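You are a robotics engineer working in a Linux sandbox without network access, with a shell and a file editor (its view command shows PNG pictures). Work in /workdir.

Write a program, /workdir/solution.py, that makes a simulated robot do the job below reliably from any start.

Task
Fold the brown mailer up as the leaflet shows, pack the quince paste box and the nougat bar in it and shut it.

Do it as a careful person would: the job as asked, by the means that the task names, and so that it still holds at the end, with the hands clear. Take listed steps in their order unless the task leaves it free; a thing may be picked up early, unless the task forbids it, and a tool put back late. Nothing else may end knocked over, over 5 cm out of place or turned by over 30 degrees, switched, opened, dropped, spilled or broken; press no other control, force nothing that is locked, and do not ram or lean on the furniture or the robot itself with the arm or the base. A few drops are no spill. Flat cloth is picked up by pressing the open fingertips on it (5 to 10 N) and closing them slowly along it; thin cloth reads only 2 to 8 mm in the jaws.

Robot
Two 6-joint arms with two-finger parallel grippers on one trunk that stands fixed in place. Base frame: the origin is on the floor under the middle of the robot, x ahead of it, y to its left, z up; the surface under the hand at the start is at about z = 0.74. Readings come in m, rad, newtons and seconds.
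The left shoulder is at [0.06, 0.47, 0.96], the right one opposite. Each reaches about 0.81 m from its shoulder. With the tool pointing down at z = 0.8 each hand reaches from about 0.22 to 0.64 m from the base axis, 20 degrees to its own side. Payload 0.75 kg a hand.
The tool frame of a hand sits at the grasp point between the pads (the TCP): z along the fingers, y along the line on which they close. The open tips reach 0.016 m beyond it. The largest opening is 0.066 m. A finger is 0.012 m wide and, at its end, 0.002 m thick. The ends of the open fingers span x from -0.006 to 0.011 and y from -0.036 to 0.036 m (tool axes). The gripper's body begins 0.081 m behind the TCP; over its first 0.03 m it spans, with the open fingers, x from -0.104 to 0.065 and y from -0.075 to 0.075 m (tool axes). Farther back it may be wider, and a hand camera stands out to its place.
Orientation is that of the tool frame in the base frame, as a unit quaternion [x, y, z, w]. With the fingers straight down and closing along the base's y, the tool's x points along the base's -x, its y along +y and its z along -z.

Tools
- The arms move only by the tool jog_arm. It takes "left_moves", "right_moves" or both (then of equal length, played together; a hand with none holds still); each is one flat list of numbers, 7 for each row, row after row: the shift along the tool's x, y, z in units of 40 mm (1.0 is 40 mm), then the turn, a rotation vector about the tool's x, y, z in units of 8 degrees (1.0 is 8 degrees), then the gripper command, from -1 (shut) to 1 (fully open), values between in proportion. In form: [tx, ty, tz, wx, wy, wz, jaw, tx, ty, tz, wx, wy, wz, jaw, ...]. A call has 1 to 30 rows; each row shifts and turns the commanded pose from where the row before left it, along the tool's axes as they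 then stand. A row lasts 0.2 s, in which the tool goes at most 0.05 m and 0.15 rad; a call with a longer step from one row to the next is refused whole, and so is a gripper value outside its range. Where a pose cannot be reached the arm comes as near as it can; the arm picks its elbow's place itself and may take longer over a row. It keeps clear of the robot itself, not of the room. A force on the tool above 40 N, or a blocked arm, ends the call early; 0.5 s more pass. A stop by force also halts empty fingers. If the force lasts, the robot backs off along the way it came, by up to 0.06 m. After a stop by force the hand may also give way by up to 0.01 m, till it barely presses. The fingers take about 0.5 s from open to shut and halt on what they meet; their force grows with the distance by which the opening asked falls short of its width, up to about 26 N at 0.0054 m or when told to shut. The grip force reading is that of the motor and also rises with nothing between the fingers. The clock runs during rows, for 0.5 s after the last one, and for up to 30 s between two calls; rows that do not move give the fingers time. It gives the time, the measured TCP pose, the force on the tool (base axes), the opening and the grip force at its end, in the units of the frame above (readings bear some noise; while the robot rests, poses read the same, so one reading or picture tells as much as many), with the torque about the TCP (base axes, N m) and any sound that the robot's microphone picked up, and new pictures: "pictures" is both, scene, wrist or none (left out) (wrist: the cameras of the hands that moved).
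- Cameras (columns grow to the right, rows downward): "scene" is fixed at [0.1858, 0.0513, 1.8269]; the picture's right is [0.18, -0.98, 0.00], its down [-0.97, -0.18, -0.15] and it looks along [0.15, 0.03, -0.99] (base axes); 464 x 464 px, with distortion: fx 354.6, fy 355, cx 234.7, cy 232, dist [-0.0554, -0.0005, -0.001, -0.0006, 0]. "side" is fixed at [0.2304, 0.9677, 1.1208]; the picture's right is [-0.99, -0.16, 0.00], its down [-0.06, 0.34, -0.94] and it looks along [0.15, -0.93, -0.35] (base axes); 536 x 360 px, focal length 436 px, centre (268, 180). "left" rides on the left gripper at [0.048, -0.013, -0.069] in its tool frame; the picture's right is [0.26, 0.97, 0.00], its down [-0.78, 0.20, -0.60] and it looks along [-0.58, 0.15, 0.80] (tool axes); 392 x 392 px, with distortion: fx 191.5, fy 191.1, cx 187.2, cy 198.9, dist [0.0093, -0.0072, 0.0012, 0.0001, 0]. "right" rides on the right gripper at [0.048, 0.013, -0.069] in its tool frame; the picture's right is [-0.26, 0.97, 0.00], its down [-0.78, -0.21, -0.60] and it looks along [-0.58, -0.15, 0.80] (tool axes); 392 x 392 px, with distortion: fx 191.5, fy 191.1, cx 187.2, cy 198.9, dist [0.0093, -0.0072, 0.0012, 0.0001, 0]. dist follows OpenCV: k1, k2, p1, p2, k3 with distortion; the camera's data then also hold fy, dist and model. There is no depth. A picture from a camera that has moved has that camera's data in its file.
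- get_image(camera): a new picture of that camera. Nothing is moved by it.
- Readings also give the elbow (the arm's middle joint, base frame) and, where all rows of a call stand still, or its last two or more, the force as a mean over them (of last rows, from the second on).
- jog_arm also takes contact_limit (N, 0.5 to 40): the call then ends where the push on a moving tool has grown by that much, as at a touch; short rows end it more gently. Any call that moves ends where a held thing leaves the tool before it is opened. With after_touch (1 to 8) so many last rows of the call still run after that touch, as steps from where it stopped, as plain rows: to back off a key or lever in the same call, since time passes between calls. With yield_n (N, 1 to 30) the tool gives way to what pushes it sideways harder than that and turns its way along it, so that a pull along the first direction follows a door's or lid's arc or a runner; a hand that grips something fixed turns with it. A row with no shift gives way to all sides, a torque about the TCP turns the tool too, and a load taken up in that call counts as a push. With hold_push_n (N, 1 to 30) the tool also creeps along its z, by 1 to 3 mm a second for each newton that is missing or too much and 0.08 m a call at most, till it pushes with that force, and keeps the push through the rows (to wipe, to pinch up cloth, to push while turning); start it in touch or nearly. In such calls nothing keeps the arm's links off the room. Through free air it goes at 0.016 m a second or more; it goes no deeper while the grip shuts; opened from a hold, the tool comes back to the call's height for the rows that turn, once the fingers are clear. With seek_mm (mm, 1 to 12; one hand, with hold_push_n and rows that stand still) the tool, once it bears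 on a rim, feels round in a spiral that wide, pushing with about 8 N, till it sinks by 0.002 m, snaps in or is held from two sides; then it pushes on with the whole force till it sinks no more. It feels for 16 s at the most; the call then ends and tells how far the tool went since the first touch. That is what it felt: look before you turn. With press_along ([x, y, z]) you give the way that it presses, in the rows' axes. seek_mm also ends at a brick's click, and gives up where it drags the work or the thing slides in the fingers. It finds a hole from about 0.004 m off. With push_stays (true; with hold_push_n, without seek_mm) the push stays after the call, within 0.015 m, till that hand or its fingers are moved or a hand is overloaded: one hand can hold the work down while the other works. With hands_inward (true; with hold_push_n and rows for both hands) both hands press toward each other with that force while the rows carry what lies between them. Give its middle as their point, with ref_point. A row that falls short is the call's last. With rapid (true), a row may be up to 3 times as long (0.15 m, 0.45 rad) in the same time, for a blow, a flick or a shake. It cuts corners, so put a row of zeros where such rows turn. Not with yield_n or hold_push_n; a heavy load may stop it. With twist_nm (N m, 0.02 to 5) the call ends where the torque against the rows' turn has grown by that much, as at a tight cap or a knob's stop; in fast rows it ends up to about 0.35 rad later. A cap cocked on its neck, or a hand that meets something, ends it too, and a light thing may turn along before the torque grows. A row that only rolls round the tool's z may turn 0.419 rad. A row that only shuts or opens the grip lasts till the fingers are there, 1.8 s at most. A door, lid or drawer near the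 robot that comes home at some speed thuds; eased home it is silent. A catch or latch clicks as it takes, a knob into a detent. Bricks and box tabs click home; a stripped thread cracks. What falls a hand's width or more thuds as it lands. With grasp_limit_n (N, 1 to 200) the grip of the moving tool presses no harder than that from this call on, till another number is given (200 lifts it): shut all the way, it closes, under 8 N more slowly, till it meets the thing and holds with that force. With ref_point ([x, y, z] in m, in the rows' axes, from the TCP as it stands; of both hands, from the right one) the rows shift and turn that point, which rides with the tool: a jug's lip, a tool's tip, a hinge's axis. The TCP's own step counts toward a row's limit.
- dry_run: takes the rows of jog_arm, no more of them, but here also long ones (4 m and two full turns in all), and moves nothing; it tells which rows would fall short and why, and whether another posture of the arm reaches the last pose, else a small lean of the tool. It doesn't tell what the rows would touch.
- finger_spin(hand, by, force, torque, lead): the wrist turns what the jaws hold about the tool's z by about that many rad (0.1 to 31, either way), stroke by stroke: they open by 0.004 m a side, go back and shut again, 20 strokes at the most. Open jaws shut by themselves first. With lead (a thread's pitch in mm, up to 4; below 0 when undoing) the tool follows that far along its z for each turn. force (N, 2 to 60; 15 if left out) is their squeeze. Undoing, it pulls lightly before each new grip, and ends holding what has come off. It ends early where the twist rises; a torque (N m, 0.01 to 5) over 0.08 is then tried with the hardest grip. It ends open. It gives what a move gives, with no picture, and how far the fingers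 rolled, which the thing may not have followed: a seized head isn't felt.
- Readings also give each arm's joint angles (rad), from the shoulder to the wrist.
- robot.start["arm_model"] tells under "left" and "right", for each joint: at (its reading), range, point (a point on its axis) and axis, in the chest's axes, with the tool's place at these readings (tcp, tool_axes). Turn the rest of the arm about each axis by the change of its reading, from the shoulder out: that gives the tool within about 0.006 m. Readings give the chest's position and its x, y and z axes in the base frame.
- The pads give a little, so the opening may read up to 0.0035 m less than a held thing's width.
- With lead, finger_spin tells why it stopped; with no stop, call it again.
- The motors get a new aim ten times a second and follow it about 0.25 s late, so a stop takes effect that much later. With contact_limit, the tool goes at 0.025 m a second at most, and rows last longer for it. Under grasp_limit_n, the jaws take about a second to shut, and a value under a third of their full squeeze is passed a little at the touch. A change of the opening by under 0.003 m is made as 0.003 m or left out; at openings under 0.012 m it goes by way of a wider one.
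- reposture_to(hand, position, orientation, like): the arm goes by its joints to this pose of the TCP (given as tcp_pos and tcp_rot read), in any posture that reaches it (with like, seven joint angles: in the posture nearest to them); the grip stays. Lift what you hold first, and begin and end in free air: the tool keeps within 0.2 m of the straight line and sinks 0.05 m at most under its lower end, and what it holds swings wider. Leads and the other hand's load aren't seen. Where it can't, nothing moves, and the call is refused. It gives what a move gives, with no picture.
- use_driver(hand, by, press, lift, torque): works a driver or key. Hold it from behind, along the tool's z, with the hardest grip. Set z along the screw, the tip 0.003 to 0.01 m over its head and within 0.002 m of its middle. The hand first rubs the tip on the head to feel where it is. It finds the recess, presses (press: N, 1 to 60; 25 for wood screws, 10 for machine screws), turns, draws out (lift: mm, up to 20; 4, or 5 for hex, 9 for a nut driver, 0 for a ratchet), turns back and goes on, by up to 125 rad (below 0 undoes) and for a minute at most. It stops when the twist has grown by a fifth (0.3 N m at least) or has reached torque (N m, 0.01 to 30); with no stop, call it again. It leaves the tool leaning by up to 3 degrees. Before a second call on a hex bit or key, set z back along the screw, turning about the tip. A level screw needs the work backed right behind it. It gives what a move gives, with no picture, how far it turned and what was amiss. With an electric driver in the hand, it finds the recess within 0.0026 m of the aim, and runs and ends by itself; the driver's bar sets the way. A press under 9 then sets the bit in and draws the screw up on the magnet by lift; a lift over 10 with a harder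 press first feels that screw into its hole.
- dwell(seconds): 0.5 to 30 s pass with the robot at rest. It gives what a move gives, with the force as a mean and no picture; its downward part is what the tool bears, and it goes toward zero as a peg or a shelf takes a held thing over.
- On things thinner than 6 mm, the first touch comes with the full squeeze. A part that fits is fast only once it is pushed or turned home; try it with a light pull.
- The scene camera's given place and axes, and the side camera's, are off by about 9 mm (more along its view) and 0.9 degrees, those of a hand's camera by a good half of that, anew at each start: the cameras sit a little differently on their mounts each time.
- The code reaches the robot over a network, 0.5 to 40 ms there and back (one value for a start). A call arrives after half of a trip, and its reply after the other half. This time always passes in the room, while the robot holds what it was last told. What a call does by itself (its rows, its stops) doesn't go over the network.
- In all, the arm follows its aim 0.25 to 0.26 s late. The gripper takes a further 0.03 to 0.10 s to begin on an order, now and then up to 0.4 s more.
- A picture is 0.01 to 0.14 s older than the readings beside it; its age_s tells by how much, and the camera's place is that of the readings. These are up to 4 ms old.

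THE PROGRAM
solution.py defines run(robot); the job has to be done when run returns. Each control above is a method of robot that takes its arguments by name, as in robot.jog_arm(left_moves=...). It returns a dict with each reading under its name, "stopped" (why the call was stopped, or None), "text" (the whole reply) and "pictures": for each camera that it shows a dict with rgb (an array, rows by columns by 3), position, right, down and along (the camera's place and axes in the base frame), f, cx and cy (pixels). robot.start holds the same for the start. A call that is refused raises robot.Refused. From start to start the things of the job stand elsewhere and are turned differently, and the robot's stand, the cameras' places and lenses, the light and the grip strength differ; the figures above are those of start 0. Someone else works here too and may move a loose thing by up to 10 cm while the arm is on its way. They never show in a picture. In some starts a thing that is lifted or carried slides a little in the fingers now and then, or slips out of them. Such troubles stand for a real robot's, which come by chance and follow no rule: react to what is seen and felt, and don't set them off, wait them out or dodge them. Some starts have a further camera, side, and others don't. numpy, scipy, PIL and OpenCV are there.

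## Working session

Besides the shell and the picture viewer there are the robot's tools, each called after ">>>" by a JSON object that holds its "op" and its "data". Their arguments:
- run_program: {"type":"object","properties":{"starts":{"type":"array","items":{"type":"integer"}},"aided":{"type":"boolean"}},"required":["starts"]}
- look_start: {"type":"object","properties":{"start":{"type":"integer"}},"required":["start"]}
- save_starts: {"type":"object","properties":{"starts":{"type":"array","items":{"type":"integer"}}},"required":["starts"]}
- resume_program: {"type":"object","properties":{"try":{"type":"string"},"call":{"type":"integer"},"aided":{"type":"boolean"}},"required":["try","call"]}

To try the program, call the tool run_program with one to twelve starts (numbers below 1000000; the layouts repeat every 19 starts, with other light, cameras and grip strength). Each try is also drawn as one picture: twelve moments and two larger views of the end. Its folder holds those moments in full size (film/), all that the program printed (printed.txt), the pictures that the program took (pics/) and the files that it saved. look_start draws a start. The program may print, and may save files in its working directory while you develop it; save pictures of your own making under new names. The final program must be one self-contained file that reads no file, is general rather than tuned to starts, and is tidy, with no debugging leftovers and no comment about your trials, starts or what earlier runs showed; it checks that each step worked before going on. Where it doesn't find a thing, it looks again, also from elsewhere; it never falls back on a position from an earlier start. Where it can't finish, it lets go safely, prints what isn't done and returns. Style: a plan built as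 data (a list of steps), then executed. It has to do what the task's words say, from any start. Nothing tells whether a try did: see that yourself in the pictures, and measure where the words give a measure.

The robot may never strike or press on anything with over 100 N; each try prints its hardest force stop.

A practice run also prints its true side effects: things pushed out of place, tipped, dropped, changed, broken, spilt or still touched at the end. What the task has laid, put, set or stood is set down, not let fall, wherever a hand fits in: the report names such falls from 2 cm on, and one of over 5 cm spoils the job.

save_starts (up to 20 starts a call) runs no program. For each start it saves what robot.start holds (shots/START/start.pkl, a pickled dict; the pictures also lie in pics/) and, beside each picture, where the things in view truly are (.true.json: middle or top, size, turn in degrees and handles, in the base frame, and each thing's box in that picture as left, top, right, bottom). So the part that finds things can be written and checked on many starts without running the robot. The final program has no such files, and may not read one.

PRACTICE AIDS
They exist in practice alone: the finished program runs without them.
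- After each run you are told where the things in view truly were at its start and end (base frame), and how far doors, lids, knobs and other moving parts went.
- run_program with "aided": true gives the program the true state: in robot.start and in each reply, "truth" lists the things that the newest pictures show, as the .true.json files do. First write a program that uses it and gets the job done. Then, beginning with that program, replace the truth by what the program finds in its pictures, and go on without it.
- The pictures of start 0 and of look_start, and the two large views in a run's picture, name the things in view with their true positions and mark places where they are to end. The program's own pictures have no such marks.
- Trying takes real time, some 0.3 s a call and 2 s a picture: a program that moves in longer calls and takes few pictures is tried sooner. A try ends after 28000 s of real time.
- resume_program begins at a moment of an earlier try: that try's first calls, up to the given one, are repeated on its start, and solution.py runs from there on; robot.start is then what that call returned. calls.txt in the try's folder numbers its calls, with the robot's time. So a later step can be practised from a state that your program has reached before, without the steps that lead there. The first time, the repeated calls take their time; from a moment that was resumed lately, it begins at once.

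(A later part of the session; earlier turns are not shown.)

```bash
cd /workdir && ls && wc -l src/*.py
```

```text
S.npy
__pycache__
cal7.pkl
cal9.pkl
ctl.py
deck.py
design.py
errm.py
errm2.py
errm3.py
fake.py
fits.pkl
flat.py
fr.py
fr2.py
fr3.py
geo.py
kin.py
lg.sh
lib.py
lp.py
mk.sh
mkcal.py
mont.py
mv.py
o.sh
pics
reach.py
refine.py
runs
shots
solution.py
src
st.py
start0
t1.py
t2.py
tc1.py
te1.py
te2.py
tr1.py
tv1.py
up.py
v
vis.py
  104 src/dev.py
  276 src/p1.py
  273 src/p2.py
    8 src/p3.py
  551 src/p4.py
  237 src/p5.py
 1449 total
```

```bash
cd /workdir && cat src/p1.py
```

```text
"""Fold the brown mailer, pack the quince paste box and the nougat bar in it and shut it.

The job is the list PLAN at the end of this file. Each step has an action and a test. After every
action the cameras measure the mailer's place and the angles of its creases, and the step is
repeated if its test fails.

Lengths are in mm, forces in N, joint angles in rad and all other angles in degrees. The mailer's
frame has its origin on the table under the middle of its floor, with x toward the lid. Actions
are written for the left side and mirrored for the right.
"""
from collections import namedtuple

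import cv2
import numpy as np
from scipy.ndimage import map_coordinates
from scipy.optimize import least_squares
from scipy.spatial.transform import Rotation


class Trouble(Exception):
    """An action could not be carried through."""


# ---------------------------------------------------------------------------------------------
# Geometry

X, Y, Z = np.eye(3)
NO_FORCE = np.zeros(3)
TABLE = 740.0

# A waypoint: the point between the fingertips, the tool's axes, the opening of the jaws (None
# keeps it) and the force that the fingertips are to exert.
Way = namedtuple('Way', 'point axes gap force', defaults=(None, NO_FORCE))


def vec(*values):
    return np.array(values, float)


def turn(axis, degrees):
    return cv2.Rodrigues(np.radians(degrees) * np.asarray(axis, float))[0]


def rotvec(matrix):
    return Rotation.from_matrix(matrix).as_rotvec()


def slope(direction, degrees):
    """The level unit vector `direction`, raised by an angle."""
    return direction * np.cos(np.radians(degrees)) + Z * np.sin(np.radians(degrees))


def lean(azimuth, tilt, roll):
    """Tool axes: fingers down, rolled about the vertical, then tilted to point toward azimuth."""
    return turn(turn(Z, azimuth) @ -Y, tilt) @ turn(Z, roll) @ np.diag([-1.0, 1, -1])


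def facing(outward, tilt, finger=1):
    """Tool axes that close along `outward`, tilted inward, with that finger on the outside."""
    z, y = -slope(outward, 90 - tilt), finger * slope(outward, -tilt)
    return np.c_[np.cross(y, z), y, z]


def by_finger(point, axes, finger, gap, force=NO_FORCE):
    """The waypoint that puts the tip of one finger (+1 or -1 along the tool's y) at a point."""
    return Way(point - axes[:, 1] * finger * gap / 2, axes, gap, force)


# ---------------------------------------------------------------------------------------------
# The arms

SIDES = {'left': 1, 'right': -1}
OPEN = 66.0


class Arm:
    """One arm: its kinematics, its measured errors, and the commands that offset its softness."""

    LIMITS = np.array([[-3.054, -1.815, 0.035, -3.054, -1.833, -3.054],
                       [3.054, 1.222, 3.107, 3.054, 2.199, 3.054]])
    UPPER, FORE, HAND = vec(59.55, 0, 300), 300.0, 199.7
    TIP = vec(3.5, 0, 13.7)
    STIFFNESS = vec(185, 280, 240, 100, 120, 60)
    SAG = np.radians([0, -0.181, -0.116, -0.5, -0.3, 0])
    FRICTION = np.radians([0.17, 0.45, 0.52, 0.22, 0.285, 0.22])
    LOADED_FRICTION = np.radians([0, 0.103, 0, 0, 0, 0])
    # Spread of the errors: camera place and turn, joint offsets, base place and turn.
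    ERROR_SPREAD = np.r_[[4] * 3, [0.01] * 3, [0.03] * 6, [6] * 3, [0.01] * 3]

    def __init__(self, name, reply):
        self.name, self.side = name, SIDES[name]
        self.shoulder = vec(60, 470 * self.side, 960)
        self.errors = np.zeros(18)
        self.read(reply)
        place, axes = camera_pose(reply['pictures'][name])
        _, _, tcp, tool = self.chain(self.joints)
        self.mount = (place - tcp) @ tool, tool.T @ axes
        self.gap = OPEN
        self.trend = np.zeros(6)
        self.stay()

    def read(self, reply):
        tcp = 1000 * np.array(reply[self.name + '_tcp_pos'])
        self.joints = self.inverse(tcp, Rotation.from_quat(reply[self.name + '_tcp_rot']).as_matrix())
        if self.joints is None:
            self.joints = np.delete(reply[self.name + '_joint angles'], 2)
        self.width = 1000 * reply[self.name + '_grip_width']

    def chain(self, q):
        """Points and axes of the joints, the TCP and the tool's axes at joint angles q."""
        spin, q = -self.side * Z, np.degrees(q)
        base = turn(spin, q[0])
        upper = base @ turn(Y, q[1])
        fore = upper @ turn(Y, q[2])
        rolled = fore @ turn(spin, q[3])
        hand = rolled @ turn(Y, q[4])
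        elbow = self.shoulder + upper @ self.UPPER
        wrist = elbow + fore[:, 2] * self.FORE
        points = np.repeat([self.shoulder, elbow, wrist], 2, axis=0)
        axes = np.array([spin, base[:, 1], base[:, 1], fore @ spin, rolled[:, 1], hand @ spin])
        return points, axes, wrist + hand[:, 2] * self.HAND, hand @ turn(spin, q[5])

    def inverse(self, tcp, tool):
        wrist = tcp - tool[:, 2] * self.HAND - self.shoulder
        a, b, d = np.linalg.norm(self.UPPER), self.FORE, np.linalg.norm(wrist)
        if d >= a + b:
            return None
        heading, tilt = np.arctan2(wrist[1], wrist[0]), np.arccos(wrist[2] / d)
        upper = tilt - np.arccos((a * a + d * d - b * b) / (2 * a * d)) - np.arcsin(self.UPPER[0] / a)
        fore = tilt + np.arccos((b * b + d * d - a * a) / (2 * b * d))
        rest = (turn(Z, np.degrees(heading)) @ turn(Y, np.degrees(fore))).T @ tool
        return vec(-self.side * heading, upper, fore - upper,
                   -self.side * np.arctan2(rest[1, 2], rest[0, 2]), np.arccos(np.clip(rest[2, 2], -1, 1)),
                   -self.side * np.arctan2(rest[2, 1], -rest[2, 0]))

    def true_tool(self, q, errors):
        _, _, tcp, tool = self.chain(q + errors[6:12])
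        foot, twist = self.shoulder - 160 * Z, cv2.Rodrigues(errors[15:])[0]
        return foot + twist @ (tcp - foot) + errors[12:15], twist @ tool

    def camera(self, q, errors):
        tcp, tool = self.true_tool(q, errors)
        return tcp + tool @ (self.mount[0] + errors[:3]), tool @ cv2.Rodrigues(errors[3:6])[0] @ self.mount[1]

    def fingertips(self, q):
        tcp, tool = self.true_tool(q, self.errors)
        return tcp + tool @ self.TIP, tool

    def solve(self, point, axes):
        """The joint readings at which the fingertips truly have this pose."""
        foot, twist = self.shoulder - 160 * Z, cv2.Rodrigues(self.errors[15:])[0]
        q = self.inverse(foot + (point - axes @ self.TIP - self.errors[12:15] - foot) @ twist, twist.T @ axes)
        if q is not None:
            q = q - self.errors[6:12]
            if (q > self.LIMITS[0] + 0.01).all() and (q < self.LIMITS[1] - 0.01).all():
                return q
        raise Trouble(f'the {self.name} hand cannot reach its place')

    def command_for(self, q, force, trend):
        """The TCP command that holds joint angles q against weight, friction and a force."""
        points, axes, tcp, tool = self.chain(q)
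        masses = ((7.84, points[0:4].mean(0), 2), (7.84, points[2:6].mean(0), 4),
                  (8.82, points[4] + tool @ vec(-10, 0, 90), 6))
        weight = np.zeros(6)
        for newtons, centre, joints in masses:
            weight[:joints] -= newtons * np.cross(axes, centre - points)[:joints, 2] / 1000
        load = np.cross(axes, tcp + tool @ self.TIP - points) @ force / 1000
        friction = trend * (self.FRICTION + self.LOADED_FRICTION * abs(weight))
        return self.chain(q + self.SAG * weight + friction + load / self.STIFFNESS)[2:]

    def stay(self):
        """Take the place where the arm has come to rest as its goal."""
        self.aim, self.force = self.joints, np.zeros(3)
        self.goal = self.fingertips(self.joints)
        self.command = self.command_for(self.joints, self.force, 0)

    def stages(self, ways, step, sweep):
        """Joint angles, force and opening on the way through the waypoints, step and sweep apart."""
        stages, (point, axes), force, gap = [], self.goal, self.force, self.gap
        for way in ways:
            shift, spin = way.point - point, rotvec(axes.T @ way.axes)
            count = max(1, int(np.ceil(max(np.linalg.norm(shift) / step,
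                                           np.degrees(np.linalg.norm(spin)) / sweep) - 1e-6)))
            gap = gap if way.gap is None else way.gap
            for part in np.arange(1, count + 1) / count:
                q = self.solve(point + shift * part, axes @ cv2.Rodrigues(spin * part)[0])
                stages.append((q, force + (way.force - force) * part, gap))
            point, axes, force = way.point, way.axes, way.force
        return stages

    def rows(self, stages):
        """Take the last stage as the goal, and return the rows for jog_arm that lead there."""
        self.goal, (_, self.force, self.gap) = self.fingertips(stages[-1][0]), stages[-1]
        rows = []
        for q, force, gap in stages:
            self.trend = np.clip(self.trend + np.degrees(q - self.aim) / 0.1, -1, 1)
            (start, tool), self.aim = self.command, q
            self.command = self.command_for(q, force, self.trend)
            shift, spin = self.command[0] - start, rotvec(tool.T @ self.command[1])
            count = max(1, int(np.ceil(max(np.linalg.norm(shift) / 49, np.linalg.norm(spin) / 0.148))))
            for _ in range(count):
                rows.append([*(shift @ tool / count / 40), *(np.degrees(spin) / count / 8), 2 * gap / OPEN - 1])
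                tool = tool @ cv2.Rodrigues(spin / count)[0]
        return rows

    def route(self, ways):
        """Waypoints in straight lines, with the wrist's joints turning evenly on the way."""
        route, point, start = [], self.goal[0], self.aim
        for way in ways:
            end = self.solve(way.point, way.axes)
            count = 1 + int(max(np.linalg.norm(way.point - point) / 34, abs(end - start).max() / 0.11))
            for part in np.arange(1, count + 1) / count:
                axes = self.fingertips(start + (end - start) * part)[1]
                route.append(way._replace(point=point + (way.point - point) * part, axes=axes))
            point, start = way.point, end
        return route


class Arms:
    """Both arms, moved through waypoints in the base frame."""

    def __init__(self, robot):
        self.robot = robot
        self.arm = {side: Arm(name, robot.start) for name, side in SIDES.items()}
        self.heard = ''

    def call(self, tool, **arguments):
        try:
            reply = getattr(self.robot, tool)(**arguments)
        except self.robot.Refused as refusal:
            raise Trouble(f'{tool} was refused: {refusal}') from None
        for arm in self.arm.values():
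            arm.read(reply)
        self.heard += str(reply.get('heard') or '')
        return reply

    def move(self, ways, step=30, sweep=7.5, resumes=3, **options):
        """Lead each arm in `ways` through its waypoints. A held card that snaps away in the
        fingers ends the call; so many times, both arms then go on to their goals."""
        stages = {arm: arm.stages(ways[arm], step, sweep) for arm in ways}
        rows = {arm: arm.rows(stages[arm]) for arm in ways}
        goals = {arm: [Way(*arm.goal, arm.gap, arm.force)] * 2 for arm in self.arm.values()}
        count = max(map(len, rows.values()))
        for arm in rows:
            rows[arm] += [[0] * 6 + rows[arm][-1][6:]] * (count - len(rows[arm]))
        for first in range(0, count, 30):
            moves = {arm.name + '_moves': np.ravel(rows[arm][first:first + 30]).tolist() for arm in rows}
            reply = self.call('jog_arm', pictures='none', **moves, **options)
            if reply['stopped'] or 'out of reach' in reply['text']:
                self.stay()
                if resumes and 'held thing' in str(reply['stopped']):
                    return self.move(goals, step, sweep, resumes - 1)
                raise Trouble(reply['stopped'] or 'a hand fell short of its place')

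    def travel(self, ways):
        self.move({arm: arm.route(ways[arm]) for arm in ways}, step=45, sweep=10)

    def stay(self):
        for arm in self.arm.values():
            arm.stay()

    def settle(self, arm):
        """Send the command as a whole pose, so that the robot's and this program's agree."""
        tcp, tool = arm.command
        self.call('reposture_to', hand=arm.name, position=(tcp / 1000).tolist(),
                  orientation=Rotation.from_matrix(tool).as_quat().tolist(),
                  like=np.insert(arm.aim, 2, 0).tolist())

    def wait(self, seconds):
        self.call('dwell', seconds=seconds)

    def view(self, arm):
        picture = self.robot.get_image(camera=arm.name)['pictures'][arm.name]
        return View(picture, arm.camera(arm.joints, arm.errors))
```

```bash
cd /workdir && cat src/p2.py src/p3.py
```

```text
# ---------------------------------------------------------------------------------------------
# The mailer

CARD = 3.0

# A panel hangs on its parent by a crease through `pivot` along `axis`. Its outline runs
# anticlockwise in the flat blank; `free` lists the sides of the outline that are cut edges.
Panel = namedtuple('Panel', 'parent pivot axis outline free')


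def box_outline(x0, x1, y0, y1):
    return [(x0, y0), (x1, y0), (x1, y1), (x0, y1)]


def make_panels():
    ear = [(59, 90), (116.3, 90), (114.5, 115.2), (100.8, 140.3), (63, 140.3), (59.2, 136.2)]
    wing = [(122, 82), (220.8, 82), (202.5, 134.4), (167, 134.4), (152.2, 124.7), (137.3, 112.7),
            (128.5, 102.6), (123.3, 92)]
    tuck = [(229, -76.2), (266, -76), (276.5, -72), (281.5, -66.3), (284, -59), (284, 59), (281.5, 66.3),
            (276.5, 72), (266, 76), (229, 76.2)]
    panels = {
        'floor': Panel(None, None, None, box_outline(-56.5, 56.5, -93.1, 93.1), []),
        'front': Panel('floor', -56.5 * X, Y, box_outline(-117.8, -56.5, -90, 90), [3]),
        'back': Panel('floor', 56.5 * X, -Y, box_outline(56.5, 119.8, -90, 90), []),
        'lid': Panel('back', 119.8 * X, -Y, box_outline(119.8, 229, -82, 82), []),
        'tuck': Panel('lid', 229 * X, -Y, tuck, range(9))}
    for side in (1, -1):
        for name, parent, y, outline, flip, free in (
                ('front ear', 'front', 90, ear, -1, range(1, 6)),
                ('back ear', 'back', 90, ear, 1, range(1, 6)),
                ('wing', 'lid', 82, wing, 1, range(1, 8)),
                ('outer', 'floor', 93.1, box_outline(-57.3, 57.3, 93.1, 156.1), 1, [1, 3]),
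                ('top', ('outer', side), 156.1, box_outline(-54, 54, 156.1, 163), 1, []),
                ('inner', ('top', side), 163, [(-53.3, 163), (53.3, 163), (50.5, 221.6), (-50.5, 221.6)], 1,
                 [1, 2, 3])):
            outline = [(flip * a, side * b) for a, b in outline]
            if flip * side < 0:
                outline, free = outline[:1] + outline[:0:-1], [len(outline) - 1 - i for i in free]
            panels[name, side] = Panel(parent, side * y * Y, side * X, outline, free)
    return panels


PANELS = make_panels()
SLOTS = [box_outline(x0, x0 + 23, y0, y0 + 4.2)[::-1] for x0 in (-41, 18) for y0 in (83.1, -87.3)]


def panel_frame(name, angles):
    """Origin and axes that take a panel from the flat blank to its place at these crease angles."""
    panel = PANELS[name]
    if panel.parent is None:
        return np.zeros(3), np.eye(3)
    origin, axes = panel_frame(panel.parent, angles)
    fold, pivot = turn(panel.axis, angles.get(name, 0)), panel.pivot + Z * CARD / 2
    return origin + axes @ (pivot - fold @ pivot), axes @ fold


def on_panel(name, angles, point, axes=np.eye(3)):
    origin, frame = panel_frame(name, angles)
    return origin + frame @ point, frame @ axes


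def floor_frame(pose):
    """Origin and axes of the mailer's frame for a pose (x, y, yaw)."""
    return vec(pose[0], pose[1], TABLE), turn(Z, pose[2])


def side_samples(outline, sides, spacing):
    """Points along some sides of a flat outline, with the outward normal at each."""
    points, normals = [np.zeros((0, 3))], [np.zeros((0, 3))]
    for i in sides:
        start, end = vec(*outline[i], 0), vec(*outline[(i + 1) % len(outline)], 0)
        length = np.linalg.norm(end - start)
        if length > 5:
            count, along = max(1, int((length - 2) / spacing)), (end - start) / length
            points.append(start + np.outer(1 + (np.arange(count) + 0.5) / count * (length - 2), along))
            normals.append(np.tile(np.cross(along, Z), (count, 1)))
    return np.vstack(points), np.vstack(normals)


def blank_edges():
    """Points on the cut edges of the flat blank's upper face, with their outward normals."""
    parts = [side_samples(panel.outline, panel.free, 4) for panel in PANELS.values()]
    parts += [side_samples(slot, range(4), 4) for slot in SLOTS]
    points, normals = map(np.vstack, zip(*parts))
    notch = (points[:, 0] < -117) & (abs(points[:, 1]) < 12)
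    tabs = (abs(points[:, 1]) > 221) & (abs(abs(points[:, 0]) - 29.5) < 12)
    return points[~(notch | tabs)] + Z * CARD, normals[~(notch | tabs)]


BLANK_POINTS, BLANK_NORMALS = blank_edges()


# ---------------------------------------------------------------------------------------------
# Pictures

def camera_pose(picture):
    left, _, right = np.linalg.svd(np.c_[picture['right'], picture['down'], picture['along']])
    return 1000 * np.array(picture['position'], float), left @ right


def nudged(pose, change):
    return pose[0] + change[:3], cv2.Rodrigues(np.array(change[3:], float))[0] @ pose[1]


class View:
    """A picture with its camera's lens and pose."""

    def __init__(self, picture, pose=None):
        self.pose = pose or camera_pose(picture)
        self.focal = vec(picture['f'], picture.get('fy', picture['f']))
        self.centre = vec(picture['cx'], picture['cy'])
        self.distortion = vec(*picture.get('dist', [0] * 5))
        self.rgb = np.asarray(picture['rgb'], np.float32)
        # Card and wood differ most in blue. Both are warm in colour, unlike the robot.
        self.shade = cv2.GaussianBlur(np.log(self.rgb @ np.float32([0.1, 0.3, 0.6]) + 8), (0, 0), 0.6)
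        red, _, blue = cv2.split(cv2.GaussianBlur(self.rgb, (0, 0), 1.0))
        warm = ((red - blue) / (red + 10) > 0.14) & (red > 25)
        self.warm = cv2.erode(warm.astype(np.float32), np.ones((3, 3), np.uint8))

    def project(self, points, pose=None):
        origin, axes = pose or self.pose
        local = (points - origin) @ axes
        x, y = np.moveaxis(local[..., :2] / np.maximum(local[..., 2:], 0.1), -1, 0)
        k1, k2, p1, p2, k3 = self.distortion
        r = np.minimum(x * x + y * y, 3.0)
        scale = 1 + r * (k1 + r * (k2 + r * k3))
        return self.centre + self.focal * np.stack([x * scale + 2 * p1 * x * y + p2 * (r + 2 * x * x),
                                                    y * scale + 2 * p2 * x * y + p1 * (r + 2 * y * y)], -1)

    def inside(self, pixels):
        return ((pixels > 3) & (pixels < np.array(self.shade.shape[::-1]) - 4)).all(-1)

    def plan(self, image, corner, size, grain, height):
        """The image as a map of a level plane: rows along x and columns along y from a corner."""
        points = np.stack([*np.mgrid[:size[0], :size[1]] * grain, np.full(size, height)], -1) + [*corner, TABLE]
        return cv2.remap(image, self.project(points).astype(np.float32), None, cv2.INTER_LINEAR)

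    def steps(self, points, tangents, normals, reach, pose=None):
        """Across each edge point, how much brighter the inner side is at offsets up to reach.
        Returns the pixels, their outward normals, the offsets and the steps."""
        pixels = self.project(points, pose)
        along = self.project(points + tangents, pose) - pixels
        along /= np.linalg.norm(along, axis=1)[:, None] + 1e-9
        across = along[:, ::-1] * [-1, 1]
        across *= np.sign(((self.project(points + normals, pose) - pixels) * across).sum(1))[:, None]
        offsets = np.arange(-reach - 1, reach + 1.01, 0.5)
        line = pixels[:, None] + across[:, None] * offsets[:, None]
        profile = np.mean([pick(self.shade, line + k * along[:, None]) for k in (-1, 0, 1)], 0)
        return pixels, across, offsets[1:-1], profile[:, :-2] - profile[:, 2:]


def pick(image, pixels):
    return map_coordinates(image, [pixels[..., 1], pixels[..., 0]], order=1, mode='nearest')


def strongest(offsets, steps):
    """Offset and height of the clearest step near the middle of each row."""
    rows = np.arange(len(steps))
    merit = (np.minimum(steps, 0.12) + 0.05 * steps) * np.exp(-0.5 * (offsets / offsets[-2]) ** 2)
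    best = 1 + merit[:, 1:-1].argmax(1)
    for _ in range(2):
        best = best + (steps[rows, best + 1] > steps[rows, best]) - (steps[rows, best - 1] > steps[rows, best])
        best = np.clip(best, 1, len(offsets) - 2)
    before, peak, after = (steps[rows, best + k] for k in (-1, 0, 1))
    part = np.clip(0.5 * (before - after) / np.minimum(before - 2 * peak + after, -1e-6), -1, 1)
    return offsets[best] + 0.5 * part, peak


def match_blank(view, guess, reach, scales):
    """Slide the flat blank's outline over a map of the table. Returns its best pose and scale."""
    grain, low, size = 2.0, vec(-170, -290), np.array([260, 290])
    corner, whole = guess[:2] + low - reach, tuple(size + 2 * int(reach / grain))
    shade = cv2.GaussianBlur(view.plan(view.shade, corner, whole, grain, CARD), (0, 0), 1.2)
    usable = cv2.erode(view.plan(view.warm, corner, whole, grain, CARD), np.ones((5, 5), np.uint8)) > 0.9
    fall = (-np.clip(np.dstack(np.gradient(shade)), -0.025, 0.025) * usable[..., None]).astype(np.float32)
    best = -1, None, None
    for yaw in guess[2] + np.arange(-12, 12.1, 1.5):
        for scale in scales:
            template = np.zeros((*size, 2), np.float32)
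            cells = np.round(((BLANK_POINTS @ turn(Z, yaw).T)[:, :2] * scale - low) / grain).astype(int)
            template[tuple(np.clip(cells, 0, size - 1).T)] = (BLANK_NORMALS @ turn(Z, yaw).T)[:, :2]
            _, score, _, cell = cv2.minMaxLoc(cv2.matchTemplate(fall, template, cv2.TM_CCORR))
            if score > best[0]:
                best = score, vec(*(guess[:2] - reach + grain * np.array(cell[::-1])), yaw), scale
    return best[1:]


def seek_blank(view, pose, scales):
    """Roughly where the camera must have been for the flat blank to lie at `pose`."""
    origin, axes = floor_frame(pose)
    seen, scale = match_blank(view, pose, 70, scales)
    pixels = view.project((BLANK_POINTS * [scale, scale, 1]) @ turn(Z, seen[2]).T + floor_frame(seen)[0])
    keep = view.inside(pixels)
    if keep.sum() < 60:
        return view.pose
    points = BLANK_POINTS[keep] @ axes.T + origin
    return nudged(view.pose, least_squares(
        lambda change: np.ravel(view.project(points, nudged(view.pose, change)) - pixels[keep]),
        np.zeros(6), x_scale='jac').x)


Sighting = namedtuple('Sighting', 'camera weight')


def sight_blank(view, pose, camera, reaches):
    """Exactly where the camera must have been for the flat blank to lie at `pose`, and how well
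    each direction of that is known; None if the blank is not seen clearly."""
    origin, axes = floor_frame(pose)
    points, normals = BLANK_POINTS @ axes.T + origin, BLANK_NORMALS @ axes.T
    for reach in reaches:
        pixels, across, offsets, steps = view.steps(points, np.cross(normals, Z), normals, reach, camera)
        offset, height = strongest(offsets, steps)
        pixels = pixels + across * offset[:, None]
        warmth = pick(view.warm, pixels - 2.5 * across) + pick(view.warm, pixels + 5 * across)
        clear = view.inside(pixels) & (warmth > 1.9)
        keep = clear & (height > 0.02)
        if keep.sum() < 40:
            return None

        def misfit(change):
            miss = view.project(points[keep], nudged(camera, change)) - pixels[keep]
            return np.r_[(miss * across[keep]).sum(1), change[:3] * 0.03, change[3:] * 5]

        result = least_squares(misfit, np.zeros(6), loss='cauchy', f_scale=reach / 4, x_scale='jac')
        camera = nudged(camera, result.x)
    if (abs(result.fun[:-6]) < 0.8).sum() < 0.6 * clear.sum():
        return None
    slopes = result.jac[:-6]
    return Sighting(camera, np.linalg.cholesky(slopes.T @ slopes * 20 / len(slopes) + 1e-9 * np.eye(6)).T)


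def fit_errors(arms, sightings, guess):
    """The arms' errors and the blank's pose that best explain the sightings (arm, joints, sighting),
    which were made with the blank assumed at `guess`."""
    origin, axes = floor_frame(guess)

    def unpack(values):
        errors = {arm: values[18 * i:18 * i + 18] * Arm.ERROR_SPREAD for i, arm in enumerate(arms)}
        return errors, guess + values[-3:] * [20, 20, 2]

    def misfit(values):
        errors, pose = unpack(values)
        new_origin, new_axes = floor_frame(pose)
        back, misses = axes @ new_axes.T, [0.5 * values]
        for arm, joints, (camera, weight) in sightings:
            place, frame = arm.camera(joints, errors[arm])
            twist = cv2.Rodrigues(back @ frame @ camera[1].T)[0].ravel()
            miss = weight @ np.r_[origin + back @ (place - new_origin) - camera[0], twist]
            misses.append(miss / (1 + miss @ miss / 100) ** 0.25)
        return np.concatenate(misses)

    result = least_squares(misfit, np.zeros(18 * len(arms) + 3), max_nfev=25)
    return (*unpack(result.x), np.linalg.norm(result.fun[len(result.x):].reshape(-1, 6), axis=1))


def measure_arms(arms, shots, pose):
    """The arms' errors and the blank's pose from pictures (arm, joints, view) of the flat blank.
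    Each fit helps to find the blank in the pictures where it was missed before."""
    cameras = [seek_blank(view, pose, np.arange(0.85, 1.16, 0.05)) for _, _, view in shots]
    for reaches in ((10, 7, 5, 4, 3, 2, 2), (7, 5, 4, 3, 2, 2), (4, 3, 2, 2)):
        sightings = [(arm, joints, sight_blank(view, pose, camera, reaches))
                     for (arm, joints, view), camera in zip(shots, cameras)]
        sightings = [each for each in sightings if each[2]]
        if len(sightings) < 4:
            raise Trouble('the hands do not see the blank')
        errors, pose, misses = fit_errors(arms, sightings, pose)
        cameras = [arm.camera(joints, errors[arm]) for arm, joints, _ in shots]
    agreed = [arm for (arm, _, _), miss in zip(sightings, misses) if miss < 6]
    if min(agreed.count(arm) for arm in arms) < 8:
        raise Trouble('the cameras do not agree on where the blank lies')
    return errors, pose


def track(views, pose, angles, expected):
    return pose, {**angles, **expected}


def measure_good(view, good):
    return None
```

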